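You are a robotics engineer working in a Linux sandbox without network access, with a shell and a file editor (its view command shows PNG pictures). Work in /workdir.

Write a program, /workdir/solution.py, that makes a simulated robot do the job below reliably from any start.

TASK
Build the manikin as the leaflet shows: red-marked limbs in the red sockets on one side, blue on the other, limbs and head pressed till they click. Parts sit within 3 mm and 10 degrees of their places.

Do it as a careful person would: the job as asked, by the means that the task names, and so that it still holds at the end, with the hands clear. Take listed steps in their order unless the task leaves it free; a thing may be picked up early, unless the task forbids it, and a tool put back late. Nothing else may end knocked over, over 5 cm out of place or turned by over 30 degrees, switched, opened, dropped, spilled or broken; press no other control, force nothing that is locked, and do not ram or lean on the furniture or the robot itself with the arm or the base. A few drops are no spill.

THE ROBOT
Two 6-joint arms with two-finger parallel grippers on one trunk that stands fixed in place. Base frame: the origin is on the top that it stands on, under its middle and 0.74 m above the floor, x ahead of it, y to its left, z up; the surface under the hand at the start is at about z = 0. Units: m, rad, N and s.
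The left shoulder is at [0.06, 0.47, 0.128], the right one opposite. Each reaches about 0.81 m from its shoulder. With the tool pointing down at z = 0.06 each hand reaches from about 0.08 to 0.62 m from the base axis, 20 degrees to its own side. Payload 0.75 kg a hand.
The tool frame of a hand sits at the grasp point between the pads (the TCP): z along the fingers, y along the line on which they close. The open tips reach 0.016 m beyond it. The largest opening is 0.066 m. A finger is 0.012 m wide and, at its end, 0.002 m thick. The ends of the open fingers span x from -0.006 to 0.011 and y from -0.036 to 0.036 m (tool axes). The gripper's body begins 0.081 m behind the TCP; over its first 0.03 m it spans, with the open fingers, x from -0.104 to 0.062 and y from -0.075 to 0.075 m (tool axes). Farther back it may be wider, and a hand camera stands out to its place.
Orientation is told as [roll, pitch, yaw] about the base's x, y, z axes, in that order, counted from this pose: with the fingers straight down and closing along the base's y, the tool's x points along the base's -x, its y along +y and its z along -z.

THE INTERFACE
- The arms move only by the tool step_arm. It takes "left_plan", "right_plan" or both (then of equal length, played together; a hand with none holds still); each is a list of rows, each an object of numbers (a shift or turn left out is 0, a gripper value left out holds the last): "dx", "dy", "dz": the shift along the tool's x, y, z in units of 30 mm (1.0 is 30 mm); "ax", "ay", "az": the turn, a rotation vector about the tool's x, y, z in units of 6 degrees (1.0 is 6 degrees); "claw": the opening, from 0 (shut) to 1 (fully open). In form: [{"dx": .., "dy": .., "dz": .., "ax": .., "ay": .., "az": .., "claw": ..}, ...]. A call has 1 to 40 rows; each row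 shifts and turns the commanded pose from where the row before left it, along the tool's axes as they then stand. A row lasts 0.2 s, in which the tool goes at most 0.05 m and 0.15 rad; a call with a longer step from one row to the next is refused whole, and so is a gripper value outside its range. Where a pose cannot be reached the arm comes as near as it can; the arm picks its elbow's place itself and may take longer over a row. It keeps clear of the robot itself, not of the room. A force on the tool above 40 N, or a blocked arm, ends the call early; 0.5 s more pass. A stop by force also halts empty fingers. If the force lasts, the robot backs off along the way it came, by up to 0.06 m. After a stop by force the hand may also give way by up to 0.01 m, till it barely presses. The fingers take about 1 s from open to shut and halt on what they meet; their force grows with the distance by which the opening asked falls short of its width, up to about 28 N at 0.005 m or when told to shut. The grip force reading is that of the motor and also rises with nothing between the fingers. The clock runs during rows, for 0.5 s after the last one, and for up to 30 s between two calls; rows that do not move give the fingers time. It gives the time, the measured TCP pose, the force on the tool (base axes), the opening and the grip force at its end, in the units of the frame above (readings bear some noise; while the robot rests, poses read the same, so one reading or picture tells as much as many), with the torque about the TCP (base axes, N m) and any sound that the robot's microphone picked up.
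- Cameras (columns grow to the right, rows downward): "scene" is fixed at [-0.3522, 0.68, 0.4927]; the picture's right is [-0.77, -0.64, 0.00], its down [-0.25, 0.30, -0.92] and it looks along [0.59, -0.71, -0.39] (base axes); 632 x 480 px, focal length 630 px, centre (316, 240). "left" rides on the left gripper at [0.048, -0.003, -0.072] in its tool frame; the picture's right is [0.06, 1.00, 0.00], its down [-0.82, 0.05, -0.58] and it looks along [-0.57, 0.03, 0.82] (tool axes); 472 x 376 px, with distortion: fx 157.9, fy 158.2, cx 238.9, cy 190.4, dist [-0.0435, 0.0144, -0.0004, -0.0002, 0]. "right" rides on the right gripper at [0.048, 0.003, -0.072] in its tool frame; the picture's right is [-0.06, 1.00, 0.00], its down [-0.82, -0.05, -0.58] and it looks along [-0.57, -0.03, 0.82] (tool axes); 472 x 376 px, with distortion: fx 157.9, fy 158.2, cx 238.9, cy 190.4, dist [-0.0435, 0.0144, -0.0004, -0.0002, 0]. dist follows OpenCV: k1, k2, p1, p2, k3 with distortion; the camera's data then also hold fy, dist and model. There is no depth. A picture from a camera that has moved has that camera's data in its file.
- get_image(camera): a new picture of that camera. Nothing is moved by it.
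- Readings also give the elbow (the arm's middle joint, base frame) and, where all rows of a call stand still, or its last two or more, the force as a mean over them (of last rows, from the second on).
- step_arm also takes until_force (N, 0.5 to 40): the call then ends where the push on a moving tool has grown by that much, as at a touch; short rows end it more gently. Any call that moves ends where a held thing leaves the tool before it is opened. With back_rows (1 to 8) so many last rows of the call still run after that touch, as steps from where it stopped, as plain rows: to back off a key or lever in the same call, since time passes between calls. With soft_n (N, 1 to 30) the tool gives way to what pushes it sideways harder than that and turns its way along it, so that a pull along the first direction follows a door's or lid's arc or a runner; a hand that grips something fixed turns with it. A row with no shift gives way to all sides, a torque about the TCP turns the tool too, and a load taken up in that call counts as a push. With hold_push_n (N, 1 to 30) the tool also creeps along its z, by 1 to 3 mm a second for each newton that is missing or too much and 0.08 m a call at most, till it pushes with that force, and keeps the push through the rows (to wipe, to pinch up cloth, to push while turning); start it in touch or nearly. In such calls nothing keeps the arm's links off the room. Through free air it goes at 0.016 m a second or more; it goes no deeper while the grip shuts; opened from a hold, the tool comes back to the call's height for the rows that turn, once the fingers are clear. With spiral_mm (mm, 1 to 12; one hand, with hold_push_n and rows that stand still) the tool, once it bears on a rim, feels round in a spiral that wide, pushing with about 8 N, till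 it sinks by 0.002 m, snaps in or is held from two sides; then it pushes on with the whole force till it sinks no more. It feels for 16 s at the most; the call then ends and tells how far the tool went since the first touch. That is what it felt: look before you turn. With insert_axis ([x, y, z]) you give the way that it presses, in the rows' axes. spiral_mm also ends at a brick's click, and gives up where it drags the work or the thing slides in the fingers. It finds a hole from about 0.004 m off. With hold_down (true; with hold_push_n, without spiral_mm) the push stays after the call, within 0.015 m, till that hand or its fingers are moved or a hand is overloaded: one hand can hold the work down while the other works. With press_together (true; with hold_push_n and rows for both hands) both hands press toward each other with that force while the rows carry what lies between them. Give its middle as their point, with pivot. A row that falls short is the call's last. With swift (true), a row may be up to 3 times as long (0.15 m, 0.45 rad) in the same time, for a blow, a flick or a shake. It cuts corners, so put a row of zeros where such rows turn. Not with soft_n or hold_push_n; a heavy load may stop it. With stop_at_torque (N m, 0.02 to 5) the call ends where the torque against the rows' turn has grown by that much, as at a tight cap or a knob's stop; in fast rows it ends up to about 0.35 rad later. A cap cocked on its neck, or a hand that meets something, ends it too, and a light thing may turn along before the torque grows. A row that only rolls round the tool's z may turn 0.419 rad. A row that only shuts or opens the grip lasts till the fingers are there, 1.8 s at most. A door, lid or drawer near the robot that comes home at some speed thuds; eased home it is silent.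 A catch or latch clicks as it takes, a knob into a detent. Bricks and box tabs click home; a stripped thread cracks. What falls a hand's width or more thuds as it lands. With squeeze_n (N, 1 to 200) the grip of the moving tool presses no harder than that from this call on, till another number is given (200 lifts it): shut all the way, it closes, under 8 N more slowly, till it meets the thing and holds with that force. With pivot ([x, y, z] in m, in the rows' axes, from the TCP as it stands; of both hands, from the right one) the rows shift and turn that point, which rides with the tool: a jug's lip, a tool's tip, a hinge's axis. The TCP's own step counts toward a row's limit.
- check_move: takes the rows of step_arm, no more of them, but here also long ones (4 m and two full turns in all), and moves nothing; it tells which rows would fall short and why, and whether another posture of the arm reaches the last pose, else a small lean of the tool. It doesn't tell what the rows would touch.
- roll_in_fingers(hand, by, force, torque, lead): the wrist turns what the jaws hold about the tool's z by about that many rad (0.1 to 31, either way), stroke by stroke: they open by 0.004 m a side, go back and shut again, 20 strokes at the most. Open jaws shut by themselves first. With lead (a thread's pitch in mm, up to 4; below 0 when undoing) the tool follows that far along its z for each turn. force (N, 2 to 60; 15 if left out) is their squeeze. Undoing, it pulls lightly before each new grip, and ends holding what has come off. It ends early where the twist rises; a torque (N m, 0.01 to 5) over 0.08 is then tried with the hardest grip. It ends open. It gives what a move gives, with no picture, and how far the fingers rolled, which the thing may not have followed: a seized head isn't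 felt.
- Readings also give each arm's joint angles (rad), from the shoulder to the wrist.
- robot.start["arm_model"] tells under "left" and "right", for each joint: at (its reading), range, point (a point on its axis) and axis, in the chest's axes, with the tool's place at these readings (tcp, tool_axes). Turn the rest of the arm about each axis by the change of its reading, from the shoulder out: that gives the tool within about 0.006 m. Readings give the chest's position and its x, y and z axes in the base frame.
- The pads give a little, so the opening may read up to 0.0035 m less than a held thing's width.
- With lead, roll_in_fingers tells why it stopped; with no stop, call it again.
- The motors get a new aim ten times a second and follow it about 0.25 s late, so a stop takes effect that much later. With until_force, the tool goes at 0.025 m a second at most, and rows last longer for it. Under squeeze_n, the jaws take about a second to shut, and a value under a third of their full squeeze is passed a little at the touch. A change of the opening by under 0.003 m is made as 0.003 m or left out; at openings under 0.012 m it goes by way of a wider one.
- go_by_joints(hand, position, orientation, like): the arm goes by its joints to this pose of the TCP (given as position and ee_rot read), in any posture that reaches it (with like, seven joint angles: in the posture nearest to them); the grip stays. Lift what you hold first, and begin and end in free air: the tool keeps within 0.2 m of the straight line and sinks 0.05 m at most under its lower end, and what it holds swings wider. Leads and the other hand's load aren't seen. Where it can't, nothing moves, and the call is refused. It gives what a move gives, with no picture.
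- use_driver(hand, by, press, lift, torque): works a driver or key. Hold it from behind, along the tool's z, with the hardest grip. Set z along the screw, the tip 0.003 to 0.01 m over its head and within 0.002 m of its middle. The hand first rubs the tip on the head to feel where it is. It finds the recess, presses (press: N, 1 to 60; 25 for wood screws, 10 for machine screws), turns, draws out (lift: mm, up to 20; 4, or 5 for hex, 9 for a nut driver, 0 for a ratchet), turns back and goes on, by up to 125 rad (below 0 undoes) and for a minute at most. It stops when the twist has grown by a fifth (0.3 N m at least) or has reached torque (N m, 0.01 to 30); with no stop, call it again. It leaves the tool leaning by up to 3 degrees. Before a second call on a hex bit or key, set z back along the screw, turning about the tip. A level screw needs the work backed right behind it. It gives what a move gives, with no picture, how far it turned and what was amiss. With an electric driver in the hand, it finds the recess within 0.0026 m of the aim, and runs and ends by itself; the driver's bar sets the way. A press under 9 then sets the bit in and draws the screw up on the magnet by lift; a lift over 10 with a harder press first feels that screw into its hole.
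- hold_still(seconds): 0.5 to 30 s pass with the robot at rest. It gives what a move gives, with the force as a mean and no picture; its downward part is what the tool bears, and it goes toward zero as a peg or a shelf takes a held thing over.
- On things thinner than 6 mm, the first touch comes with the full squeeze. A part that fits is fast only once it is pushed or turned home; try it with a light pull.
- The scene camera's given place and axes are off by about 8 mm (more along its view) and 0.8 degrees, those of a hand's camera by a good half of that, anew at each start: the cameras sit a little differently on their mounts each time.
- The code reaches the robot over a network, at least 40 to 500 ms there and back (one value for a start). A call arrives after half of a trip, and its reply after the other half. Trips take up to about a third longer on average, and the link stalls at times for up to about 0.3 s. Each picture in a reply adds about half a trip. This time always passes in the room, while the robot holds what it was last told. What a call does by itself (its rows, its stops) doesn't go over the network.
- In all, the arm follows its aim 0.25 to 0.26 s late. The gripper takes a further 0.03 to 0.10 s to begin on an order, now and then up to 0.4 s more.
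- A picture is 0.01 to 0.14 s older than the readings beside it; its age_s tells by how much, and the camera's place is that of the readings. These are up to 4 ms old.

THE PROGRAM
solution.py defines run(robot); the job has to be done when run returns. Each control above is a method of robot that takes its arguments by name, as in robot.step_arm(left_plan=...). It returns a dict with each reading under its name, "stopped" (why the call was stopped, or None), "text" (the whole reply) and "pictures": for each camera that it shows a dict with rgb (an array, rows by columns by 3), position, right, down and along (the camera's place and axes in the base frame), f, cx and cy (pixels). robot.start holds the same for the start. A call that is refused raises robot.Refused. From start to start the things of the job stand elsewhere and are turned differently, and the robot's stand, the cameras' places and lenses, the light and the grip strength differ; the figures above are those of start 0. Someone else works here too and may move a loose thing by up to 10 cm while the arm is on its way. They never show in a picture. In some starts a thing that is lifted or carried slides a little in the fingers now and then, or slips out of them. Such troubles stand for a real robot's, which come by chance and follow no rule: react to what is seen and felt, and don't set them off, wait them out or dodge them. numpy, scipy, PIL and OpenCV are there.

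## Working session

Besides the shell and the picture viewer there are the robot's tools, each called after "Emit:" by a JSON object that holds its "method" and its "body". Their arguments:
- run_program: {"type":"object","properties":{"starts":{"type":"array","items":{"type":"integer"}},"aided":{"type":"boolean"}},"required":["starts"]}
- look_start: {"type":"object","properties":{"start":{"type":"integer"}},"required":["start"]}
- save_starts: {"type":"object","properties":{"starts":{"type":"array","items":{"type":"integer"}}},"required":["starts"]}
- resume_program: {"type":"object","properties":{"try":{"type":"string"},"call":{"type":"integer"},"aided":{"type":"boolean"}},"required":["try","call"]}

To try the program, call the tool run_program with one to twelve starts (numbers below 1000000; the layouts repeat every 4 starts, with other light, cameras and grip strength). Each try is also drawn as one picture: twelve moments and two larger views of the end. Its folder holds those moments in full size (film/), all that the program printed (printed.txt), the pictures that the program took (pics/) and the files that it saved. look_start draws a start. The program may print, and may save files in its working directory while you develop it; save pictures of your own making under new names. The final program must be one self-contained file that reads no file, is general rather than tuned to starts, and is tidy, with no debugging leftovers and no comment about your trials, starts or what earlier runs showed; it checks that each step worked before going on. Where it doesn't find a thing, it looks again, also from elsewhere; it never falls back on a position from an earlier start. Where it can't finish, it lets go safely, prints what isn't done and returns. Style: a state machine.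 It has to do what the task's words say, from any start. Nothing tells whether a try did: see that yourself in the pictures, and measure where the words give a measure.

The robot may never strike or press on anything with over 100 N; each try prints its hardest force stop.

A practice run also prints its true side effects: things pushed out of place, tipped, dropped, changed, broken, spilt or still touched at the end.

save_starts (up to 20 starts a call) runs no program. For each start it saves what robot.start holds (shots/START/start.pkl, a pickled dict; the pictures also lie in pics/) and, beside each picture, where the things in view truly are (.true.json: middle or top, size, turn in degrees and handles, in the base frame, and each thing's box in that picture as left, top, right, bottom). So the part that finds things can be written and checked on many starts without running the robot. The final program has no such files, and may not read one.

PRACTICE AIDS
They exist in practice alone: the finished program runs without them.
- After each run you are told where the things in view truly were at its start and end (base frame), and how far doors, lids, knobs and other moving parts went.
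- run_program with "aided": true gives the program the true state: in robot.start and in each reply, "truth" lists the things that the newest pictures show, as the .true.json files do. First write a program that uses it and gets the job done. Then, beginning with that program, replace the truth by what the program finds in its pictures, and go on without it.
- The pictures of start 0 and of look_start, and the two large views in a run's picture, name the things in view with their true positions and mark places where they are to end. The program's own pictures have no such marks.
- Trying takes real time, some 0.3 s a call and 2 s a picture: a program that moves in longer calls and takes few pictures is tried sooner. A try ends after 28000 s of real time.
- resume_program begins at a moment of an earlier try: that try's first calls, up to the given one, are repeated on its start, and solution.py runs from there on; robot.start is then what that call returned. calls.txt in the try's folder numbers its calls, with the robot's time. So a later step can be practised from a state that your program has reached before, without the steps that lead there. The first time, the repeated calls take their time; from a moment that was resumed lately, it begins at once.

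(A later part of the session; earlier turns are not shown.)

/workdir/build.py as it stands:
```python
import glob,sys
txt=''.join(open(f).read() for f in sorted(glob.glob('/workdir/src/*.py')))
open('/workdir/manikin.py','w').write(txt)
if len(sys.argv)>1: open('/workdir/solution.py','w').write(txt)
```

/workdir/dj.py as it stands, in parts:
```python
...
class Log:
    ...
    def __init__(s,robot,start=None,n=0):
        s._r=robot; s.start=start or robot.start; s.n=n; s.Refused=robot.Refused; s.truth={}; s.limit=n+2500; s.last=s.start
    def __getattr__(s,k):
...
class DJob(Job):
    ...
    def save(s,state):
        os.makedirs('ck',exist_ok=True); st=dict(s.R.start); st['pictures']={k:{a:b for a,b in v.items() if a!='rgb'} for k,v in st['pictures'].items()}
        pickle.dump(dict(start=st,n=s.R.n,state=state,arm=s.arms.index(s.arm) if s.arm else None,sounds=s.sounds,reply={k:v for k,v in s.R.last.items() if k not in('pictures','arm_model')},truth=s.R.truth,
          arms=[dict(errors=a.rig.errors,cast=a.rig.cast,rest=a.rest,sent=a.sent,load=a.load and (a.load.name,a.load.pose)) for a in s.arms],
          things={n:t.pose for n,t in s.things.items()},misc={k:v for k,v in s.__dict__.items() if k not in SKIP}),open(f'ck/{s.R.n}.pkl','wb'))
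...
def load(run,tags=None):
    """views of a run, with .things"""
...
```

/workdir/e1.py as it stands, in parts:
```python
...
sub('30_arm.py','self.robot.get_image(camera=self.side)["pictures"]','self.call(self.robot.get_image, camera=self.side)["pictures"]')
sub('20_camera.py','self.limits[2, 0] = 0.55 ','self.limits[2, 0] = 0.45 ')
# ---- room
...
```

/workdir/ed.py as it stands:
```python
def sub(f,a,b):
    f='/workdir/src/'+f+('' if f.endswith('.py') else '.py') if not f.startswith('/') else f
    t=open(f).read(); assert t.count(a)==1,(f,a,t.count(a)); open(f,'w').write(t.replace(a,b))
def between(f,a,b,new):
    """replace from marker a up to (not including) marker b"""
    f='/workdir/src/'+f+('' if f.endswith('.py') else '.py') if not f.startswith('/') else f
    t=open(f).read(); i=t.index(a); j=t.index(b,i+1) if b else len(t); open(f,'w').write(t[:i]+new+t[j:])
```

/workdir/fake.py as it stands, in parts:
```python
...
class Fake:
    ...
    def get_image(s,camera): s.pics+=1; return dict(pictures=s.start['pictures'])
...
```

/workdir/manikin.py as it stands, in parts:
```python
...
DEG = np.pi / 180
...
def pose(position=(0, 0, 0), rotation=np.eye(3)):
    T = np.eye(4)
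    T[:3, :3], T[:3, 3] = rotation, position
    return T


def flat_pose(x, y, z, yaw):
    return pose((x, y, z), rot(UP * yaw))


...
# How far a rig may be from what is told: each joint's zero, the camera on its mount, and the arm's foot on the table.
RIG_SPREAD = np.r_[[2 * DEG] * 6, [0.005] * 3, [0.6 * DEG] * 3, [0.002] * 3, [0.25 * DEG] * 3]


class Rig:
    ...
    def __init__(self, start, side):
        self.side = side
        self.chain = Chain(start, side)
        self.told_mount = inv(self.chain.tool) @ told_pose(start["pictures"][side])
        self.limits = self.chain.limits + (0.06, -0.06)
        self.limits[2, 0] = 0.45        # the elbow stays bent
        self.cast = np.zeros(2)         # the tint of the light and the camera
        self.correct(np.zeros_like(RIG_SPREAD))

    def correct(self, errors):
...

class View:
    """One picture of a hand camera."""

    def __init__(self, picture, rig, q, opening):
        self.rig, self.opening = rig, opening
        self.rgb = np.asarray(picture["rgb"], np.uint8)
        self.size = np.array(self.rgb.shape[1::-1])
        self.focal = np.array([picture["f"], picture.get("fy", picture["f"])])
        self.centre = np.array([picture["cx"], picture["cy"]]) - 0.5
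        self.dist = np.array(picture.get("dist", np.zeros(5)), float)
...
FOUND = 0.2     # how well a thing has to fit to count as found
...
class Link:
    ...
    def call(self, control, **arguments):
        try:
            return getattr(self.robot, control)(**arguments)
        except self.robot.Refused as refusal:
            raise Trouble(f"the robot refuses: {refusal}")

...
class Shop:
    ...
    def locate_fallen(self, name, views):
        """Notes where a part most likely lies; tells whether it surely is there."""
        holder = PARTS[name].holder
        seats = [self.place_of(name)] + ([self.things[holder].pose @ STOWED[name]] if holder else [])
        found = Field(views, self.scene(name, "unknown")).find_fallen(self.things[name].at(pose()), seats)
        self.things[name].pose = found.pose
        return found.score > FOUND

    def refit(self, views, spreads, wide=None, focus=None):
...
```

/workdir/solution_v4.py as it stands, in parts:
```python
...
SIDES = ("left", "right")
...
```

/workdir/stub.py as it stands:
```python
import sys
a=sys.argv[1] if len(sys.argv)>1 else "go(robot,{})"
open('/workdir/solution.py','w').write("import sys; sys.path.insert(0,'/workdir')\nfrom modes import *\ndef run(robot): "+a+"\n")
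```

View /workdir/v/m.png

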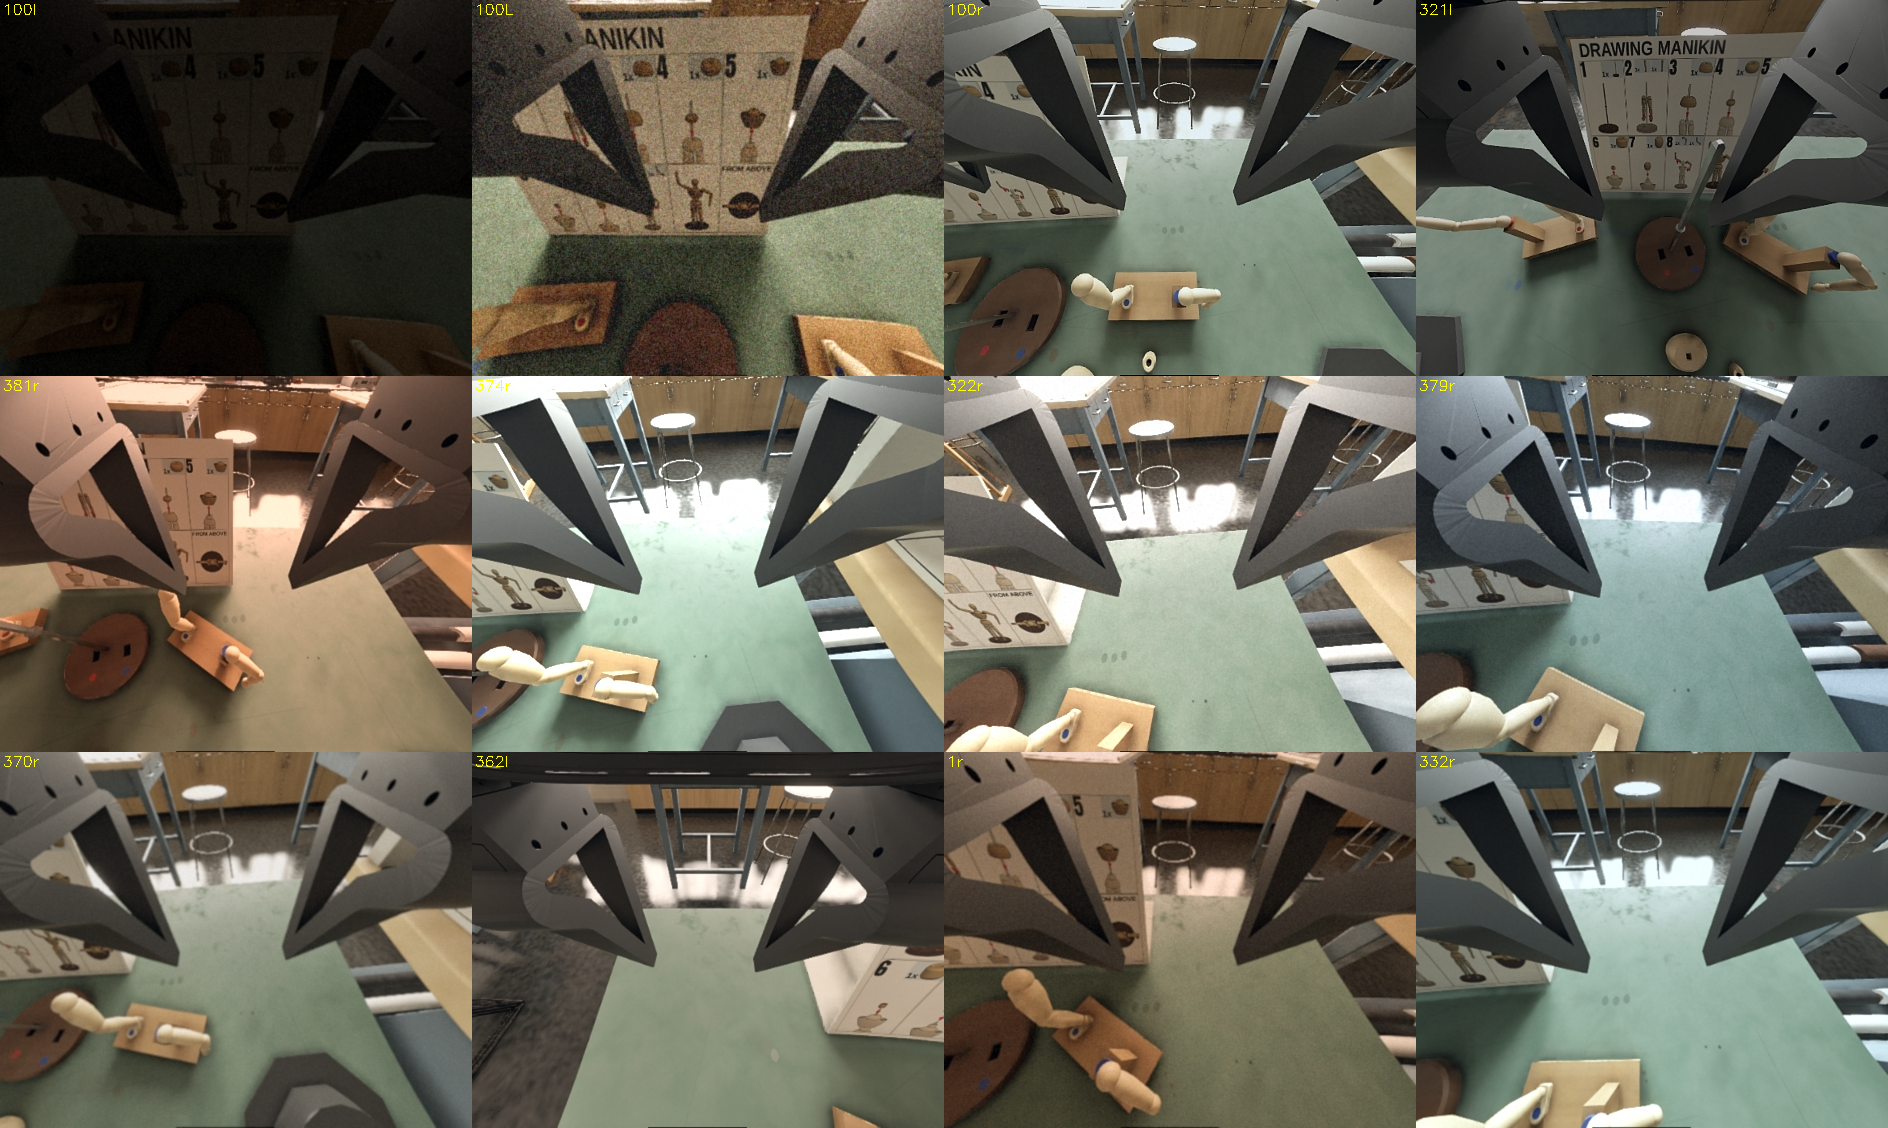

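```bash
cd /workdir && cat src/30_arm.py && sed -n 1,110p src/40_grasp.py && cat > solution.py <<'E'
import numpy as np
def run(robot):
    ims=[np.asarray(robot.get_image(camera='left')['pictures']['left']['rgb'],float) for _ in range(5)]
    np.save('ims.npy',np.array(ims,np.uint8))
    print([round(float(np.std(a-b)),2) for a,b in zip(ims,ims[1:])])
E
```

```text
# ---------------------------------------------------------------- moving an arm

FULL_OPENING = 0.066
STIFFNESS = np.array([90, 205, 220, 45, 95, 30])        # of each joint, in N m a radian
FRICTION = np.array([0.25, 0.33, 0.42, 0.15, 0.12, 0.22]) * DEG       # how far each joint trails its aim


def step_row(A, B):
    step = inv(A) @ B
    values = np.r_[step[:3, 3] / 0.03, rotvec(step[:3, :3]) / (6 * DEG)]
    return dict(zip(("dx", "dy", "dz", "ax", "ay", "az"), map(float, values)))


def eased(steps):
    """Shares of a way that is so many full steps long, with short steps at both ends."""
    count = int(np.ceil(steps)) + min(3, int(2 * steps))
    speeds = np.minimum(np.minimum(np.arange(1, count + 1), np.arange(count, 0, -1)), 2.5) if count else np.ones(1)
    return np.cumsum(speeds) / speeds.sum()


class Link:
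    """The robot, and all that it has heard."""

    def __init__(self, robot):
        self.robot, self.sounds = robot, []
        self.arms = [Arm(self, side) for side in SIDES]

    def call(self, control, **arguments):
        try:
            return getattr(self.robot, control)(**arguments)
        except self.robot.Refused as refusal:
            raise Trouble(f"the robot refuses: {refusal}")

    def step(self, **arguments):
        reply = self.call("step_arm", **arguments)
        self.sounds += [line for line in reply["text"].splitlines() if line.startswith("heard")]
        for arm in self.arms:       # a resting arm creeps, too
            arm.read(reply)
        for arm in self.arms:
            if arm.load and (arm.opening < 0.006 or f"({arm.side} hand): the held thing left" in reply["text"]):
                lost, arm.load = arm.load, None
                for each in self.arms:
                    each.sent, each.rest = None, each.q
                raise Slip(arm, lost.at(arm.tool @ lost.pose))
        return reply


class Arm:
    """Moves one arm along paths of joint readings, making up for its sag and friction."""

    def __init__(self, link, side):
        self.link, self.side = link, side
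        self.rig = Rig(link.robot.start, side)
        self.chain = self.rig.chain
        self.read(link.robot.start)
        self.rest = self.q          # where it would come to rest without friction
        self.sent = None            # where it was sent, while something may hold it back
        self.load = None            # the thing in the fingers, posed in the tool's frame

    def read(self, reply):
        position, angles, joints, self.opening, self.force = (
            reply[f"{self.side}_{key}"] for key in ("position", "ee_rot", "joint angles", "gripper_width", "ft_force"))
        self.q = self.chain.refined(np.array(joints)[self.chain.used], pose(position, aim(angles[2], -angles[1], angles[0])))
        self.stopped = reply.get("stopped")

    @property
    def goal(self):
        return self.q if self.sent is None else self.sent

    @property
    def tool(self):
        return self.rig.tool(self.q)

    def sag(self, q):
        T, points, axes = self.chain.forward(q)
        levers = np.cross(axes, T[:3, 3] - 0.12 * T[:3, 2] - points)[:, 2]
        return levers * (0, 0.036, 0.029, 0.09, 0.035, 0)

    def send(self, rows, **options):
        """Plays rows; tells whether all of them were played."""
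        reply = self.link.step(**{self.side + "_plan": rows}, **options)
        return not self.stopped and "out of reach" not in reply["text"]

    def follow(self, path, touching=False):
        """Passes one set of joint readings a row; tells whether all the rows were played.

        In free air the next move starts from where the arm has got to; in touch, from where it was sent.
        """
        for first in range(0, len(path), 38):
            before = self.goal
            lag = self.rest - before
            aims = [before + self.sag(before) + lag]
            for q in path[first:first + 38]:
                lag = np.clip(lag + q - before, -FRICTION, FRICTION)
                aims.append(q + self.sag(q) + lag)
                before = q
            poses = [self.chain.forward(q)[0] for q in aims]
            done = self.send([step_row(a, b) for a, b in zip(poses, poses[1:])] + [{}])
            self.sent = before if done and touching else None
            self.rest = self.goal + lag * done
            if not done:
                return False
        return True

    def line(self, target, step):
        """Joint readings along the straight way to the target, or None."""
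        q = self.goal
        start, path = self.rig.tool(q), []
        way = gap(target, start)
        for share in eased(max(norm(way[:3]) / step, norm(way[3:]) / min(0.12, 5 * step))):
            q = self.rig.solve(between(start, target, share), q)
            if q is None:
                return None
            path.append(q)
        return path

    def move(self, target, step=0.01, touching=False):
        path = self.line(target, step)
        return path is not None and self.follow(path, touching)

    def legs(self, corners, step):
        """Joint readings along straight ways from corner to corner, easing in and out of each."""
        path = []
        for start, goal in zip(corners, corners[1:]):
            tools = [self.rig.tool(q) for q in np.linspace(start, goal, 9)]
            ways = np.array([gap(a, b) for a, b in zip(tools, tools[1:])])
            pace = max(8 * norm(ways[:, :3]).max() / step, 8 * norm(ways[:, 3:]).max() / 0.12, np.abs(goal - start).max() / 0.16)
            path += [start + share * (goal - start) for share in eased(pace) if pace]
        return path

    def settle(self, target, tolerance=0.0007, tries=6):
        """Creeps up on a pose nearby; gives the distance that is left."""
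        for turn in range(tries + 1):
            miss = gap(target, self.tool)
            left = max(norm(miss[:3] * (1, 1, 0.6)), 0.05 * norm(miss[3:]))
            if left < tolerance * (1 + 0.1 * turn) or turn == tries or not self.move(target):
                return left

    def lean(self, q, point, force):
        """Aims so far beyond these joint readings that the hand presses straight down on a point with that force."""
        _, points, axes = self.rig.true.forward(q)
        goal = q + np.cross(axes, point - points) @ (-force * UP) / STIFFNESS
        return self.follow(np.linspace(self.goal, goal, int(np.abs(goal - self.goal).max() / 0.04) + 3)[1:], True)

    def grip(self, opening, **options):
        self.send([{"claw": float(np.clip(opening / FULL_OPENING, 0, 1))}, {}], **options)

    def look(self):
        picture = self.link.call("get_image", camera=self.side)["pictures"][self.side]
        return View(picture, self.rig, self.q, self.opening)


# ---------------------------------------------------------------- choosing a grasp

SLACK = 0.005       # how much wider than a part the fingers leave it
BACK = pose((0, 0, -0.045))

# Ways to hold a part, in millimetres and degrees: a point between the pads, the part's width there, how far up the pads
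# that point lies, the fingers' headings and tilts about an axis of the part, and what clearance it is worth to avoid them.
Hold = namedtuple("Hold", "point width depth headings tilts cost axis", defaults=(0, UP))
Way = namedtuple("Way", "merit clearance postures")


class Grasp(namedtuple("Grasp", "tool width cost clearance final", defaults=(0.0, AMPLE, False))):
    """The tool's pose in the part's frame and the width between the pads; a final grasp places the part with that clearance."""

    @property
    def opening(self):
        """How wide the fingers come at the part."""
        return self.width + (0.018 if self.final else 0.011)


class Part:
    """How a part is taken and where it goes, in millimetres and degrees."""

    def __init__(self, name, host, place, rise, holds, spares, push, firm=16, give=9, entry=8, clicks=False, holder=None):
        self.name = name
        self.host, self.place = host, pose(np.array(place) / 1000)      # the place is in the host's frame
        self.rise = rise / 1000         # how far above its place it is just free
        self.holds = holds              # by these it is put in its place
        self.spares = spares            # by these it is only picked up or passed on
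        self.spot = np.array(push[0]) / 1000        # where it is pushed
        self.over, self.tilts = push[1:]            # how far the fingers reach over that spot, and their tilts
        self.firm = firm                # how many newtons it can be pressed with while it is held
        self.give = give / 1000         # how far the arm may be held back before the part counts as blocked
        self.entry = entry / 1000       # how deep it has to go to be surely in
        self.clicks, self.holder = clicks, holder
        self.turns = [flat_pose(0, 0, 0, a * DEG) for a in (range(0, 360, 15) if name in ROUND else [0])]

    @lru_cache
    def grasps(self, spare):
        """The grasps at which only the pads touch the part."""
        room, grasps = Room(None, [Thing(self.name, SHAPES[self.name], pose(UP))]), []
        for point, width, depth, headings, tilts, cost, axis in self.spares if spare else self.holds:
            for heading, tilt in product(headings, tilts):
                R = towards(axis) @ aim(heading * DEG, tilt * DEG)
                grasp = Grasp(pose((point - R @ (4, 0, depth)) / 1000, R), width / 1000, cost / 1000, final=not spare)
                holding, around, tool = room.having(grasp.width + 0.003), room.having(grasp.opening), pose(UP) @ grasp.tool
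                if holding.hand_clearance(tool) > 0 and around.hand_clearance(tool @ BACK) > 0.003:
                    grasps.append(grasp)
        return grasps

    def pushes(self):
        """Tool poses, in the part's frame, at which the underside of the shut fingers lies on it."""
        for heading, tilt in product(AROUND, self.tilts):
            R = aim(heading * DEG, tilt * DEG)
            yield pose(self.spot - R @ (10 + 0.19 * self.over, 0, 16 - self.over) / 1000, R)


def limb_holds(name, places):
    """Holds all round a limb, each given by a segment, the share of its length, the width there and a cost."""
    joints = JOINTS[name]
    return [Hold(joints[i] + share * (joints[i + 1] - joints[i]), width, 11, range(0, 360, 12), (-115, -90, -65, 65, 90, 115),
                 cost, joints[i + 1] - joints[i]) for i, share, width, cost in places]


def body_holds(hold, height=None):
    """A hold from all sides in its plane, and one by the top and the bottom."""
    tilts = range(-180, 180, 15)
    holds = [hold._replace(tilts=tilts)]
    return holds + [Hold((0, 0, height / 2), height, 8, (90, 270), tilts, axis=(1, 0, 0))] if height else holds


def askew_hold(hold, angle, width):
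    """A hold of an oval part that is turned to either side, for where the fingers have no room otherwise."""
    return hold._replace(width=width, headings=(-angle, angle, 180 - angle, 180 + angle), tilts=range(-75, 76, 15), cost=angle / 8)


AROUND = range(0, 360, 10)
ALONG_LEG = (0, 0.25, 16, 3), (0, 0.6, 20, 0), (1, 0, 18, 2), (1, 0.68, 25, 0), (1, 1, 22, 3)
ALONG_ARM = (0, 0, 19, 2), (0, 0.55, 16, 0), (1, 0.4, 15, 0), (2, 0.45, 14, 2)
# No leg is held with the rod between the fingers; across its bend the pads would swing the blue leg round.
RED_KNEE = Hold(JOINTS["red leg"][1], 18, 10, range(-110, 131, 10), (52, 60, 68, 76))
BLUE_KNEE = Hold(JOINTS["blue leg"][1], 18, 9, [*range(74, 135, 10), *range(254, 305, 10)], (45, 52, 60, 68), axis=(-15, 7, 113))
PELVIS = Hold((0, 0, 15), 39, 7, (0, 180), range(42, 62, 3))
WAIST = Hold((0, 0, 11), 34, 9, [0], (35, 42, 50))
CHEST = Hold((0, 0, 38), 42, 6, (0, 180), range(15, 65, 2))
NECK = Hold((0, 0, 10), 20, 10, [0], (20, 28, 36))
HEAD = Hold((0, 0, 23), 33, 7, [0], (20, 30, 40, 50))
LEVEL = dict(tilts=(60, 70, 80), cost=5)
PARTS = {part.name: part for part in (      # in the order of the leaflet
    Part("red leg", "stand", (-19.4, -4.5, 19.5), 12, [RED_KNEE], limb_holds("red leg", ALONG_LEG),
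         ((0.7, 3.5, 138.7), 7, [79]), firm=22, clicks=True, holder="red holder"),
    Part("blue leg", "stand", (34.1, -12.6, 19.5), 12, [BLUE_KNEE, BLUE_KNEE._replace(headings=range(0, 301, 10), cost=4)],
         limb_holds("blue leg", ALONG_LEG), ((-15.7, 12.9, 139.2), 7, [79]), firm=22, clicks=True, holder="blue holder"),
    Part("pelvis", "stand", (0, 0, 160.5), 136.5, [PELVIS],
         body_holds(PELVIS, 32) + [askew_hold(PELVIS, 25, 42.5), askew_hold(PELVIS, 45, 49)], ((14, 0, 32), 0, (40, 60))),
    Part("waist", "stand", (0, 0, 193), 104, [WAIST, WAIST._replace(**LEVEL)], body_holds(WAIST, 18), ((11, 0, 18), 0, (40, 60))),
    Part("chest", "stand", (0, 0, 211), 86, [CHEST],
         body_holds(CHEST, 58) + [askew_hold(CHEST, 25, 46)], ((11, 0, 57), 0, (40, 60))),
    Part("neck", "stand", (0, 0, 269), 28, [NECK, NECK._replace(**LEVEL)], body_holds(NECK, 15), ((8, 0, 15), 0, (40, 60))),
    Part("head", "stand", (0, 0, 284), 13, [HEAD, HEAD._replace(**LEVEL)], body_holds(HEAD),
         ((0, 0, 40), 12, [79]), firm=4, entry=3.5, clicks=True),
    Part("blue arm", "chest", (33.1, 0, 43), 14.5, [Hold((8.5, -1.7, 11), 19, 9, range(160, 201, 5), range(20, 71, 10))],
         limb_holds("blue arm", ALONG_ARM), ((8.5, -1.7, 19.1), 7, [79]), firm=10, give=6, clicks=True, holder="blue holder"),
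    Part("red arm", "chest", (-33.1, 0, 43), 14.5, [Hold((-2, -0.8, 11), 19, 9, range(-15, 16, 5), range(70, 101, 5))],
         limb_holds("red arm", ALONG_ARM), ((-2, -0.8, 19.3), 7, [79]), give=6, clicks=True, holder="red holder"))}
STOWED = {"red leg": pose((0.045, 0, 0.02)), "blue leg": pose((-0.045, 0, 0.02), rot((0, -0.04, 0))),       # in their holders
          "red arm": pose((-0.04, 0, 0.105), rot((0, -0.02, 0))), "blue arm": pose((0.04, 0, 0.105), rot((0, 0.02, 0)))}
FOREARM = [pose((-0.0545, 0, 0.049), aim(0, tilt * DEG)) @ pose((-0.004, 0, -0.008)) for tilt in range(50, 131, 20)]
```

Emit:
{"method": "run_program", "body": {"starts": [100], "aided": true}}

```text
start 100: the program ran to its end; ended at 1 s after 5 calls; force stops 0; side effects: none; picture: runs/058_start100/film.png
truly, at the start (base frame, m): manikin stand middle [0.22, 0.08, 0.149], turned -89.0 degrees; manikin pelvis middle [0.131, -0.045, 0.016], turned -117.0 degrees; manikin chest middle [0.04, 0.226, 0.029], turned -58.0 degrees; manikin neck middle [0.156, -0.145, 0.008], turned -112.0 degrees; straight manikin leg middle [0.27, 0.218, 0.084], turned -85.0 degrees; bent manikin leg middle [0.244, -0.094, 0.084], turned -91.0 degrees; raised manikin arm middle [0.261, 0.333, 0.15], turned -85.0 degrees; hanging manikin arm middle [0.235, -0.216, 0.07], turned -91.0 degrees; manikin head middle [0.047, -0.185, 0.02], turned -123.0 degrees; leaflet middle [0.485, 0.155, 0.133], turned -88.0 degrees; limb holder middle [0.242, -0.151, 0.053], turned -91.0 degrees; limb holder middle [0.268, 0.263, 0.053], turned -85.0 degrees
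truly, at the end (base frame, m): manikin stand middle [0.22, 0.08, 0.149], turned -89.0 degrees; manikin pelvis middle [0.131, -0.045, 0.016], turned -117.0 degrees; manikin chest middle [0.04, 0.226, 0.029], turned -58.0 degrees; manikin neck middle [0.156, -0.145, 0.008], turned -112.0 degrees; straight manikin leg middle [0.27, 0.218, 0.084], turned -85.0 degrees; bent manikin leg middle [0.244, -0.094, 0.084], turned -91.0 degrees; raised manikin arm middle [0.261, 0.333, 0.15], turned -85.0 degrees; hanging manikin arm middle [0.235, -0.216, 0.07], turned -91.0 degrees; manikin head middle [0.047, -0.185, 0.02], turned -123.0 degrees; leaflet middle [0.485, 0.155, 0.133], turned -88.0 degrees; limb holder middle [0.242, -0.151, 0.053], turned -91.0 degrees; limb holder middle [0.268, 0.263, 0.053], turned -85.0 degrees
[2.82, 2.97, 2.83, 2.82]
```

```bash
cd /workdir && cp solution_v4.py solution.py && export OMP_NUM_THREADS=1 && python -c "
from dj import *
Q=[.005,.02,.05,.1,.25,.5,.75,.9,.97,.995,.999]
for s in (100,200,204,208,212):
  V=list(load('052_start%d'%s).values())[:24]
  for side in SIDES:
    a=np.array([cv2.GaussianBlur(v.rgb.astype(np.float32),(0,0),1) for v in V if v.e['side']==side])
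    print(s,side,np.round(np.quantile(a.mean(-1),Q),1))
    if s==100:
      for c in range(3): print('    ',np.round(np.quantile(a[...,c],Q),1))
"
```

```text
100 left [ 0.6  1.   1.6  2.3  6.3 14.9 25.3 32.3 41.4 49.3 52.3]
     [ 0.6  1.1  1.8  2.7  7.7 18.  28.9 36.5 44.3 52.7 56.4]
     [ 0.6  1.   1.5  2.3  6.5 15.4 26.5 33.4 42.  49.5 52.6]
     [ 0.5  0.8  1.2  1.9  4.3 11.4 20.3 27.7 38.1 45.8 49.1]
100 right [ 18.1  26.5  31.6  37.8  67.3 109.8 153.1 180.3 213.9 249.6 254.7]
     [ 15.5  25.7  31.2  38.6  69.3 112.4 152.3 182.9 209.7 244.2 254.7]
     [ 18.5  27.   32.4  38.7  69.8 114.7 163.3 187.6 219.  253.2 254.8]
     [ 20.   26.4  30.7  35.5  60.7 102.  144.7 173.6 215.6 253.6 254.8]
200 left [ 15.3  22.9  27.6  32.6  56.8  95.5 130.5 159.8 201.6 231.1 240.1]
200 right [ 20.2  27.9  31.4  37.2  63.4 108.1 147.5 182.  220.1 245.7 253.7]
204 left [ 17.9  23.9  29.6  35.3  59.4 100.6 146.1 176.7 219.1 244.1 253.3]
204 right [ 22.6  32.6  37.3  43.5  73.9 118.4 160.2 202.  235.8 253.9 254.8]
208 left [ 20.7  27.   31.5  37.9  69.9 108.4 148.9 183.9 223.2 253.6 254.8]
208 right [ 19.9  26.5  30.1  35.3  67.1 107.7 153.6 186.9 224.7 252.5 254.8]
212 left [ 24.3  32.7  38.1  44.8  80.  126.3 176.3 206.  243.5 254.3 254.7]
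212 right [ 23.6  33.7  39.4  48.1  81.  126.5 168.9 205.1 234.9 254.5 254.8]
```

```bash
cd /workdir && export OMP_NUM_THREADS=1 && python - <<'E'
import glob,cv2,numpy as np
r=sorted((tuple(np.quantile(cv2.imread(f),(.5,.999))),f) for f in glob.glob('shots/*/pics/000_[lr]*.png')+glob.glob('runs/05[012]*/pics/000_[lr]*.png') if cv2.imread(f) is not None)
for x in r[:8]: print(x)
E
grep -n "flat_pose(0, 0, 0, np.pi)" src/*.py; cat modes.py | head -70
```

```text
((np.float64(14.0), np.float64(50.0)), 'runs/051_start100/pics/000_left.png')
((np.float64(14.0), np.float64(50.0)), 'runs/052_start100/pics/000_left.png')
((np.float64(62.0), np.float64(232.0)), 'shots/18/pics/000_right.png')
((np.float64(65.0), np.float64(244.0)), 'shots/394/pics/000_left.png')
((np.float64(67.0), np.float64(200.0)), 'shots/321/pics/000_left.png')
((np.float64(70.0), np.float64(225.0)), 'shots/3/pics/000_right.png')
((np.float64(70.0), np.float64(238.0)), 'runs/051_start98/pics/000_left.png')
((np.float64(71.0), np.float64(212.0)), 'shots/17/pics/000_right.png')
src/70_job.py:196:            self.things["chest"].pose = self.things["chest"].pose @ flat_pose(0, 0, 0, np.pi)
# test modes on top of DJob: forced handovers, forced drops
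from dj import *
START=lambda:int(os.getcwd().split('start')[-1])
class Hand(DJob):
    which=('red leg','blue leg','blue arm','red arm')
    def tiers(s,arm):
        t=super().tiers(arm)
        return islice(t,1,None) if s.name in s.which and not s.hands() and not s.tried and sys._getframe(1).f_code.co_name=='choose' else t
class Obl(DJob):
    def tiers(s,arm):
        t=super().tiers(arm)
        if s.part.holder or s.hands() or s.tried or sys._getframe(1).f_code.co_name!='choose': return t
        T=list(t)[-1]; O=[g for g in T if g.cost>.003]
        return iter([O if s.name in('pelvis','chest') else T,T])
class Drop(DJob):
    def plan(s,names):
        s.todo=list(names); s.rng=np.random.default_rng(START()); s.R.limit=6000; M.SETBACKS=25; return s
    def carry(s):
        if s.name not in s.todo: return super().carry()
        s.todo.remove(s.name); arm=s.hands()[s.name]
        if s.rng.random()<.6:
            turn,way=s.way_to_place(Room(arm.rig,s.scene(s.name)),Grasp(inv(arm.load.pose),s.held.width),-.002)
            if way.postures is not None:
                s.park(s.other(arm)); room=s.room(arm); c=room.route(room.porch(arm.q),room.porch(way.postures[0]))
                if c:
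                    path=arm.legs([arm.q,c[0]],.012)+arm.legs(c,.035); arm.follow(path[:int(len(path)*s.rng.uniform(.1,.6))+1])
        print('DROP',s.name,'from',f1(1000*s.thing(s.name).pose[:3,3])); arm.load=None; arm.grip(s.held.width+.015); arm.send([{}]*3); arm.grip(0)
        raise Trouble('dropped')
def go(robot,table):
    m=table.get(START(),None)
    if m is None: DJob(robot).play(patience=5)
    elif m=='obl': Obl(robot).play(patience=6)
    elif m=='hand': Hand(robot).play(patience=5)
    else: Drop(robot).plan(m).play(patience=12)
class Soft(DJob):
    def __init__(s,*a,**k):
        super().__init__(*a,**k)
        for n in('red leg','blue leg'): PARTS[n].firm=4
def legs(robot): Soft(robot).play(patience=3,until=lambda s:len(s.checked)==2)
def sq_exp(robot,run,n):
    s=DJob(robot,(run,n)); s.state='square'; base={k:t.pose for k,t in s.things.items()}; G={}
    tgt=apply(s.things['chest'].pose,np.array([0,0,.118]))
    def ev(label,views):
        for k,T in base.items(): s.things[k].pose=T
        s.refit(views,{"chest":ON_ROD,"stand":ON_TABLE},spread_of(.7,.7,.7,4))
        print('EV',label,'%.1f'%(bearing((inv(s.place_of("chest"))@s.things["chest"].pose)[:3,0])/DEG),s.R.truth['chest']['yaw']-s.R.truth['stand']['yaw'])
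        for k,T in base.items(): s.things[k].pose=T
    for el in((-15,0),(20,35),(55,70)):
        for arm in s.arms:
            s.park(s.other(arm)); G[arm.side,el]=s.spy(arm,tgt,el); ev((arm.side,el),G[arm.side,el])
        ev(('both',el),G['left',el]+G['right',el])
    ev('all',sum(G.values(),[]))
    print('TRUTH',{k:(t['centre'],t['yaw']) for k,t in s.R.truth.items() if k in('stand','chest','red arm','blue arm')})
def slip83(robot):
    st=pickle.load(open('/workdir/shots/83/start.pkl','rb')); now=robot.start
    class R:
        def __getattr__(_,k): return st if k=='start' else getattr(robot,k)
    s=DJob(R()); s.R.last=now
    for a in s.arms: a.read(now); a.rest=a.q
    a=s.arms[0]; s.name='red arm'; s.arm=a
    s.things['stand'].pose=flat_pose(.283,.023,0,-97*DEG); s.things['blue holder'].pose=flat_pose(.263,-.201,0,-115*DEG); s.things['leaflet'].pose=flat_pose(.509,.065,0,-87*DEG)
    for n in list(PARTS)[:-1]: s.things[n].pose=s.place_of(n); s.built.append(n); s.checked.append(n)
    g=min(s.part.grasps(False),key=lambda g:tilt_of(a.tool@inv(g.tool))+abs(wrap(bearing((a.tool@inv(g.tool))[:3,0])+56*DEG))); s.held=s.grasp=g
    s.lost=s.things['red arm'].at(a.tool@inv(g.tool)); old=shifted(s.lost.pose,-UP*.02); s.things['red arm'].pose=old
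    H=old@inv(STOWED['red arm']); s.things['red holder'].pose=flat_pose(*H[:2,3],0,bearing(H[:3,0])); print('holder',H[:3,3],bearing(H[:3,0])/DEG)
    s.stowed=[]; s.upset={'red arm'}; s.play('free',patience=5)
class Slips(DJob):
    """the fingers lose the part at a chosen stage, and shut again beside it"""
    def plan(s,todo):
        s.todo=dict(todo); s.R.limit=5000; return s
```

```bash
cd /workdir && export OMP_NUM_THREADS=1 && python - <<'E'
from ed import *
sub('20_camera','''        self.cast = np.zeros(2)         # the tint of the light and the camera
''','''        self.cast = np.zeros(2)         # the tint of the light and the camera
        self.grey, self.white = np.maximum(np.quantile(start["pictures"][side]["rgb"], (0.5, 0.999)), (1, 2))
''')
sub('20_camera','''class View:
''','''def brightened(pictures, grey, white):
    """The mean of a dim camera's pictures, with its middle grey and its white raised to the usual ones."""
    power = np.clip(np.log(0.42) / np.log(grey / white), 0.6, 1)
    rgb = 230 * (np.mean([picture["rgb"] for picture in pictures], 0) / white) ** power
    return {**pictures[len(pictures) // 2], "rgb": np.minimum(rgb, 255)}


class View:
''')
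sub('20_camera','''[0.25 * DEG] * 3]
''','''[0.25 * DEG] * 3]
DIM = 50        # a camera whose middle grey is darker than this needs brightening
''')
sub('30_arm','''        picture = self.link.call("get_image", camera=self.side)["pictures"][self.side]
        return View(picture, self.rig, self.q, self.opening)
''','''        rig, dim = self.rig, self.rig.grey < DIM
        pictures = [self.link.call("get_image", camera=self.side)["pictures"][self.side] for _ in range(5 if dim else 1)]
        return View(brightened(pictures, rig.grey, rig.white) if dim else pictures[0], rig, self.q, self.opening)
''')
sub('50_shop','''        self.things[name].pose = found.pose
        return found.score > FOUND
''','''        backwards = name == "pelvis" and found.pose[:3, 0] @ seats[0][:3, 0] < 0       # its front and back look alike
        self.things[name].pose = found.pose @ flat_pose(0, 0, 0, np.pi * backwards)
        return found.score > FOUND
''')
E
python build.py && sed -i 's/s.limit=n+2500/s.limit=n+5000/' dj.py && python stub.py "go(robot,{})"
```

```text
(no output)
```

Emit:
{"method": "run_program", "body": {"starts": [100,381,374,322,321,370,379,93], "aided": true}}

```text
start 100: the program ran to its end; ended at 1291 s after 1178 calls; force stops 0; side effects: none; picture: runs/059_start100/film.png
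truly, at the start (base frame, m): manikin stand middle [0.22, 0.08, 0.149], turned -89.0 degrees; manikin pelvis middle [0.131, -0.045, 0.016], turned -117.0 degrees; manikin chest middle [0.04, 0.226, 0.029], turned -58.0 degrees; manikin neck middle [0.156, -0.145, 0.008], turned -112.0 degrees; straight manikin leg middle [0.27, 0.218, 0.084], turned -85.0 degrees; bent manikin leg middle [0.244, -0.094, 0.084], turned -91.0 degrees; raised manikin arm middle [0.261, 0.333, 0.15], turned -85.0 degrees; hanging manikin arm middle [0.235, -0.216, 0.07], turned -91.0 degrees; manikin head middle [0.047, -0.185, 0.02], turned -123.0 degrees; leaflet middle [0.485, 0.155, 0.133], turned -88.0 degrees; limb holder middle [0.242, -0.151, 0.053], turned -91.0 degrees; limb holder middle [0.268, 0.263, 0.053], turned -85.0 degrees
truly, at the end (base frame, m): manikin stand middle [0.22, 0.08, 0.149], turned -89.0 degrees; manikin pelvis middle [0.22, 0.08, 0.177], turned -87.0 degrees; manikin waist ball middle [0.22, 0.079, 0.202], turned -58.0 degrees; manikin chest middle [0.22, 0.08, 0.24], turned -88.0 degrees; manikin neck middle [0.22, 0.079, 0.277], turned -82.0 degrees; straight manikin leg middle [0.213, 0.099, 0.084], turned -88.0 degrees; bent manikin leg middle [0.21, 0.054, 0.084], turned -88.0 degrees; raised manikin arm middle [0.217, 0.142, 0.3], turned -88.0 degrees; hanging manikin arm middle [0.216, 0.02, 0.22], turned -88.0 degrees; manikin head middle [0.22, 0.081, 0.304], turned 90.0 degrees; limb holder middle [0.268, 0.263, 0.053], turned -85.0 degrees; ink pad middle [0.065, -0.72, 0.147], turned -90.0 degrees; leaflet middle [0.485, 0.155, 0.133], turned -88.0 degrees

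start 381: the program ran to its end; ended at 1927 s after 945 calls; force stops 0; side effects: none; picture: runs/059_start381/film.png
truly, at the start (base frame, m): manikin stand middle [0.299, 0.053, 0.149], turned -72.0 degrees; manikin pelvis middle [0.15, 0.027, 0.016], turned -83.0 degrees; manikin chest middle [0.039, 0.165, 0.029], turned -53.0 degrees; manikin neck middle [0.131, -0.047, 0.008], turned -103.0 degrees; straight manikin leg middle [0.332, 0.247, 0.084], turned -69.0 degrees; bent manikin leg middle [0.338, -0.088, 0.084], turned -121.0 degrees; raised manikin arm middle [0.293, 0.356, 0.15], turned -69.0 degrees; hanging manikin arm middle [0.267, -0.188, 0.07], turned -121.0 degrees; manikin head middle [0.048, -0.128, 0.02], turned -117.0 degrees; leaflet middle [0.532, 0.031, 0.133], turned -88.0 degrees; limb holder middle [0.318, 0.29, 0.053], turned -69.0 degrees; limb holder middle [0.306, -0.135, 0.053], turned -121.0 degrees
truly, at the end (base frame, m): manikin stand middle [0.299, 0.053, 0.149], turned -72.0 degrees; manikin pelvis middle [0.299, 0.053, 0.177], turned -73.0 degrees; manikin waist ball middle [0.298, 0.053, 0.202], turned 7.0 degrees; manikin chest middle [0.299, 0.053, 0.24], turned -73.0 degrees; manikin neck middle [0.299, 0.053, 0.277], turned 51.0 degrees; straight manikin leg middle [0.287, 0.069, 0.084], turned -74.0 degrees; bent manikin leg middle [0.297, 0.025, 0.084], turned -73.0 degrees; raised manikin arm middle [0.28, 0.111, 0.3], turned -73.0 degrees; hanging manikin arm middle [0.311, -0.006, 0.22], turned -71.0 degrees; manikin head middle [0.299, 0.052, 0.304], turned 94.0 degrees; limb holder middle [0.319, 0.291, 0.053], turned -69.0 degrees; ink pad middle [0.065, -0.72, 0.147], turned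 -90.0 degrees

start 374: the program ran to its end; ended at 2207 s after 1178 calls; force stops 0; side effects: none; picture: runs/059_start374/film.png
truly, at the start (base frame, m): manikin stand middle [0.24, -0.018, 0.149], turned -97.0 degrees; manikin pelvis middle [0.111, -0.026, 0.016], turned -107.0 degrees; manikin waist ball middle [0.105, 0.062, 0.009], turned -103.0 degrees; manikin chest middle [0.016, 0.186, 0.029], turned -102.0 degrees; manikin neck middle [0.025, -0.164, 0.008], turned -94.0 degrees; straight manikin leg middle [0.206, 0.203, 0.084], turned -107.0 degrees; bent manikin leg middle [0.232, -0.179, 0.084], turned -103.0 degrees; raised manikin arm middle [0.242, 0.313, 0.15], turned -107.0 degrees; hanging manikin arm middle [0.197, -0.297, 0.07], turned -103.0 degrees; manikin head middle [0.032, -0.23, 0.02], turned -91.0 degrees; limb holder middle [0.218, -0.235, 0.053], turned -103.0 degrees; limb holder middle [0.222, 0.245, 0.053], turned -107.0 degrees; leaflet middle [0.443, 0.067, 0.133], turned -92.0 degrees
truly, at the end (base frame, m): manikin stand middle [0.241, -0.018, 0.149], turned -98.0 degrees; manikin pelvis middle [0.241, -0.018, 0.177], turned -99.0 degrees; manikin waist ball middle [0.241, -0.018, 0.202], turned -32.0 degrees; manikin chest middle [0.241, -0.018, 0.24], turned -98.0 degrees; manikin neck middle [0.241, -0.018, 0.277], turned 79.0 degrees; straight manikin leg middle [0.237, 0.002, 0.084], turned -98.0 degrees; bent manikin leg middle [0.227, -0.042, 0.084], turned -98.0 degrees; raised manikin arm middle [0.249, 0.043, 0.3], turned -97.0 degrees; hanging manikin arm middle [0.228, -0.077, 0.22], turned -95.0 degrees; manikin head middle [0.241, -0.018, 0.304], turned 95.0 degrees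; limb holder middle [0.222, 0.245, 0.053], turned -107.0 degrees; limb holder middle [0.218, -0.235, 0.053], turned -104.0 degrees

start 322: the program ran to its end; ended at 2030 s after 1201 calls; force stops 0; side effects: none; picture: runs/059_start322/film.png
truly, at the start (base frame, m): manikin stand middle [0.24, -0.018, 0.149], turned -97.0 degrees; manikin pelvis middle [0.111, -0.026, 0.016], turned -107.0 degrees; manikin waist ball middle [0.105, 0.062, 0.009], turned -103.0 degrees; manikin chest middle [0.016, 0.186, 0.029], turned -102.0 degrees; manikin neck middle [0.025, -0.164, 0.008], turned -94.0 degrees; straight manikin leg middle [0.206, 0.203, 0.084], turned -107.0 degrees; bent manikin leg middle [0.232, -0.179, 0.084], turned -103.0 degrees; raised manikin arm middle [0.242, 0.313, 0.15], turned -107.0 degrees; hanging manikin arm middle [0.197, -0.297, 0.07], turned -103.0 degrees; manikin head middle [0.032, -0.23, 0.02], turned -91.0 degrees; limb holder middle [0.218, -0.235, 0.053], turned -103.0 degrees; limb holder middle [0.222, 0.245, 0.053], turned -107.0 degrees; leaflet middle [0.443, 0.067, 0.133], turned -92.0 degrees
truly, at the end (base frame, m): manikin stand middle [0.241, -0.017, 0.149], turned -97.0 degrees; manikin pelvis middle [0.241, -0.017, 0.177], turned -101.0 degrees; manikin waist ball middle [0.241, -0.018, 0.202], turned -50.0 degrees; manikin chest middle [0.241, -0.018, 0.24], turned -98.0 degrees; manikin neck middle [0.241, -0.018, 0.277], turned 82.0 degrees; straight manikin leg middle [0.237, 0.002, 0.084], turned -96.0 degrees; bent manikin leg middle [0.227, -0.042, 0.084], turned -97.0 degrees; raised manikin arm middle [0.249, 0.043, 0.3], turned -98.0 degrees; hanging manikin arm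 middle [0.227, -0.076, 0.22], turned -97.0 degrees; manikin head middle [0.241, -0.018, 0.304], turned 89.0 degrees; limb holder middle [0.222, 0.245, 0.053], turned -107.0 degrees; limb holder middle [0.218, -0.236, 0.053], turned -104.0 degrees

start 321: the program ran to its end; ended at 1569 s after 891 calls; force stops 0; side effects: none; picture: runs/059_start321/film.png
truly, at the start (base frame, m): manikin stand middle [0.299, 0.053, 0.149], turned -72.0 degrees; manikin pelvis middle [0.15, 0.027, 0.016], turned -83.0 degrees; manikin chest middle [0.039, 0.165, 0.029], turned -53.0 degrees; manikin neck middle [0.131, -0.047, 0.008], turned -103.0 degrees; straight manikin leg middle [0.332, 0.247, 0.084], turned -69.0 degrees; bent manikin leg middle [0.338, -0.088, 0.084], turned -121.0 degrees; raised manikin arm middle [0.293, 0.356, 0.15], turned -69.0 degrees; hanging manikin arm middle [0.267, -0.188, 0.07], turned -121.0 degrees; manikin head middle [0.048, -0.128, 0.02], turned -117.0 degrees; limb holder middle [0.306, -0.135, 0.053], turned -121.0 degrees; leaflet middle [0.532, 0.031, 0.133], turned -88.0 degrees; limb holder middle [0.318, 0.29, 0.053], turned -69.0 degrees
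truly, at the end (base frame, m): manikin stand middle [0.299, 0.052, 0.149], turned -72.0 degrees; manikin pelvis middle [0.299, 0.051, 0.177], turned -72.0 degrees; manikin waist ball middle [0.299, 0.051, 0.202], turned 20.0 degrees; manikin chest middle [0.299, 0.052, 0.24], turned -73.0 degrees; manikin neck middle [0.299, 0.051, 0.277], turned -11.0 degrees; straight manikin leg middle [0.287, 0.068, 0.084], turned -73.0 degrees; bent manikin leg middle [0.297, 0.024, 0.084], turned -73.0 degrees; raised manikin arm middle [0.281, 0.111, 0.3], turned -73.0 degrees; hanging manikin arm middle [0.311, -0.007, 0.22], turned -73.0 degrees; manikin head middle [0.299, 0.051, 0.304], turned 101.0 degrees; limb holder middle [0.318, 0.291, 0.053], turned -69.0 degrees

start 370: the program ran to its end; ended at 1725 s after 929 calls; force stops 0; side effects: none; picture: runs/059_start370/film.png
truly, at the start (base frame, m): manikin stand middle [0.24, -0.018, 0.149], turned -97.0 degrees; manikin pelvis middle [0.111, -0.026, 0.016], turned -107.0 degrees; manikin waist ball middle [0.105, 0.062, 0.009], turned -103.0 degrees; manikin chest middle [0.016, 0.186, 0.029], turned -102.0 degrees; manikin neck middle [0.025, -0.164, 0.008], turned -94.0 degrees; straight manikin leg middle [0.206, 0.203, 0.084], turned -107.0 degrees; bent manikin leg middle [0.232, -0.179, 0.084], turned -103.0 degrees; raised manikin arm middle [0.242, 0.313, 0.15], turned -107.0 degrees; hanging manikin arm middle [0.197, -0.297, 0.07], turned -103.0 degrees; manikin head middle [0.032, -0.23, 0.02], turned -91.0 degrees; limb holder middle [0.218, -0.235, 0.053], turned -103.0 degrees; limb holder middle [0.222, 0.245, 0.053], turned -107.0 degrees; leaflet middle [0.443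, 0.067, 0.133], turned -92.0 degrees
truly, at the end (base frame, m): manikin stand middle [0.24, -0.018, 0.149], turned -96.0 degrees; manikin pelvis middle [0.24, -0.018, 0.177], turned -94.0 degrees; manikin waist ball middle [0.241, -0.018, 0.202], turned -24.0 degrees; manikin chest middle [0.241, -0.018, 0.24], turned -97.0 degrees; manikin neck middle [0.241, -0.018, 0.277], turned 14.0 degrees; straight manikin leg middle [0.236, 0.002, 0.084], turned -96.0 degrees; bent manikin leg middle [0.227, -0.042, 0.084], turned -96.0 degrees; raised manikin arm middle [0.248, 0.044, 0.299], turned -97.0 degrees; hanging manikin arm middle [0.227, -0.076, 0.221], turned -97.0 degrees; manikin head middle [0.239, -0.017, 0.305], turned 114.0 degrees; limb holder middle [0.219, 0.247, 0.053], turned -109.0 degrees; limb holder middle [0.218, -0.235, 0.053], turned -104.0 degrees

start 379: the program ran to its end; ended at 2359 s after 1054 calls; force stops 0; side effects: none; picture: runs/059_start379/film.png
truly, at the start (base frame, m): manikin stand middle [0.282, 0.024, 0.149], turned -93.0 degrees; manikin pelvis middle [0.166, -0.008, 0.016], turned -77.0 degrees; manikin waist ball middle [0.108, 0.078, 0.009], turned -115.0 degrees; manikin chest middle [0.154, 0.269, 0.029], turned -79.0 degrees; manikin neck middle [0.164, -0.104, 0.008], turned -115.0 degrees; straight manikin leg middle [0.316, 0.171, 0.084], turned -56.0 degrees; bent manikin leg middle [0.287, -0.147, 0.084], turned -114.0 degrees; raised manikin arm middle [0.254, 0.268, 0.15], turned -56.0 degrees; hanging manikin arm middle [0.231, -0.256, 0.07], turned -114.0 degrees; manikin head middle [0.152, -0.272, 0.02], turned -74.0 degrees; leaflet middle [0.509, 0.065, 0.133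], turned -87.0 degrees; limb holder middle [0.262, -0.198, 0.053], turned -114.0 degrees; limb holder middle [0.293, 0.209, 0.053], turned -56.0 degrees
truly, at the end (base frame, m): manikin stand middle [0.281, 0.024, 0.149], turned -93.0 degrees; manikin pelvis middle [0.281, 0.023, 0.177], turned -93.0 degrees; manikin waist ball middle [0.281, 0.023, 0.202], turned -58.0 degrees; manikin chest middle [0.281, 0.024, 0.24], turned -91.0 degrees; manikin neck middle [0.281, 0.024, 0.277], turned -120.0 degrees; straight manikin leg middle [0.276, 0.043, 0.084], turned -93.0 degrees; bent manikin leg middle [0.27, -0.001, 0.084], turned -94.0 degrees; raised manikin arm middle [0.282, 0.086, 0.3], turned -91.0 degrees; hanging manikin arm middle [0.275, -0.035, 0.22], turned -91.0 degrees; manikin head middle [0.281, 0.024, 0.304], turned 52.0 degrees; ink pad middle [0.065, -0.72, 0.147], turned -90.0 degrees; limb holder middle [0.293, 0.209, 0.053], turned -56.0 degrees; limb holder middle [0.263, -0.2, 0.053], turned -115.0 degrees

start 93: the program ran to its end; ended at 1793 s after 1070 calls; force stops 0; side effects: none; picture: runs/059_start93/film.png
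truly, at the start (base frame, m): manikin stand middle [0.299, 0.053, 0.149], turned -72.0 degrees; manikin pelvis middle [0.15, 0.027, 0.016], turned -83.0 degrees; manikin waist ball middle [0.071, 0.064, 0.009], turned -104.0 degrees; manikin chest middle [0.039, 0.165, 0.029], turned -53.0 degrees; manikin neck middle [0.131, -0.047, 0.008], turned -103.0 degrees; straight manikin leg middle [0.332, 0.247, 0.084], turned -69.0 degrees; bent manikin leg middle [0.338, -0.088, 0.084], turned -121.0 degrees; raised manikin arm middle [0.294, 0.356, 0.15], turned -69.0 degrees; hanging manikin arm middle [0.267, -0.188, 0.07], turned -121.0 degrees; limb holder middle [0.306, -0.135, 0.053], turned -121.0 degrees; leaflet middle [0.532, 0.031, 0.133], turned -88.0 degrees; limb holder middle [0.318, 0.29, 0.053], turned -69.0 degrees
truly, at the end (base frame, m): manikin stand middle [0.298, 0.052, 0.149], turned -71.0 degrees; manikin pelvis middle [0.298, 0.052, 0.177], turned -71.0 degrees; manikin waist ball middle [0.298, 0.052, 0.202], turned 4.0 degrees; manikin chest middle [0.298, 0.052, 0.24], turned -73.0 degrees; manikin neck middle [0.298, 0.053, 0.277], turned -15.0 degrees; straight manikin leg middle [0.286, 0.068, 0.084], turned -72.0 degrees; bent manikin leg middle [0.297, 0.025, 0.084], turned -71.0 degrees; raised manikin arm middle [0.28, 0.112, 0.3], turned -73.0 degrees; hanging manikin arm middle [0.311, -0.006, 0.22], turned -70.0 degrees; manikin head middle [0.298, 0.053, 0.304], turned 99.0 degrees; limb holder middle [0.318, 0.291, 0.053], turned -69.0 degrees; ink pad middle [0.065, -0.72, 0.147], turned -90.0 degrees
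```

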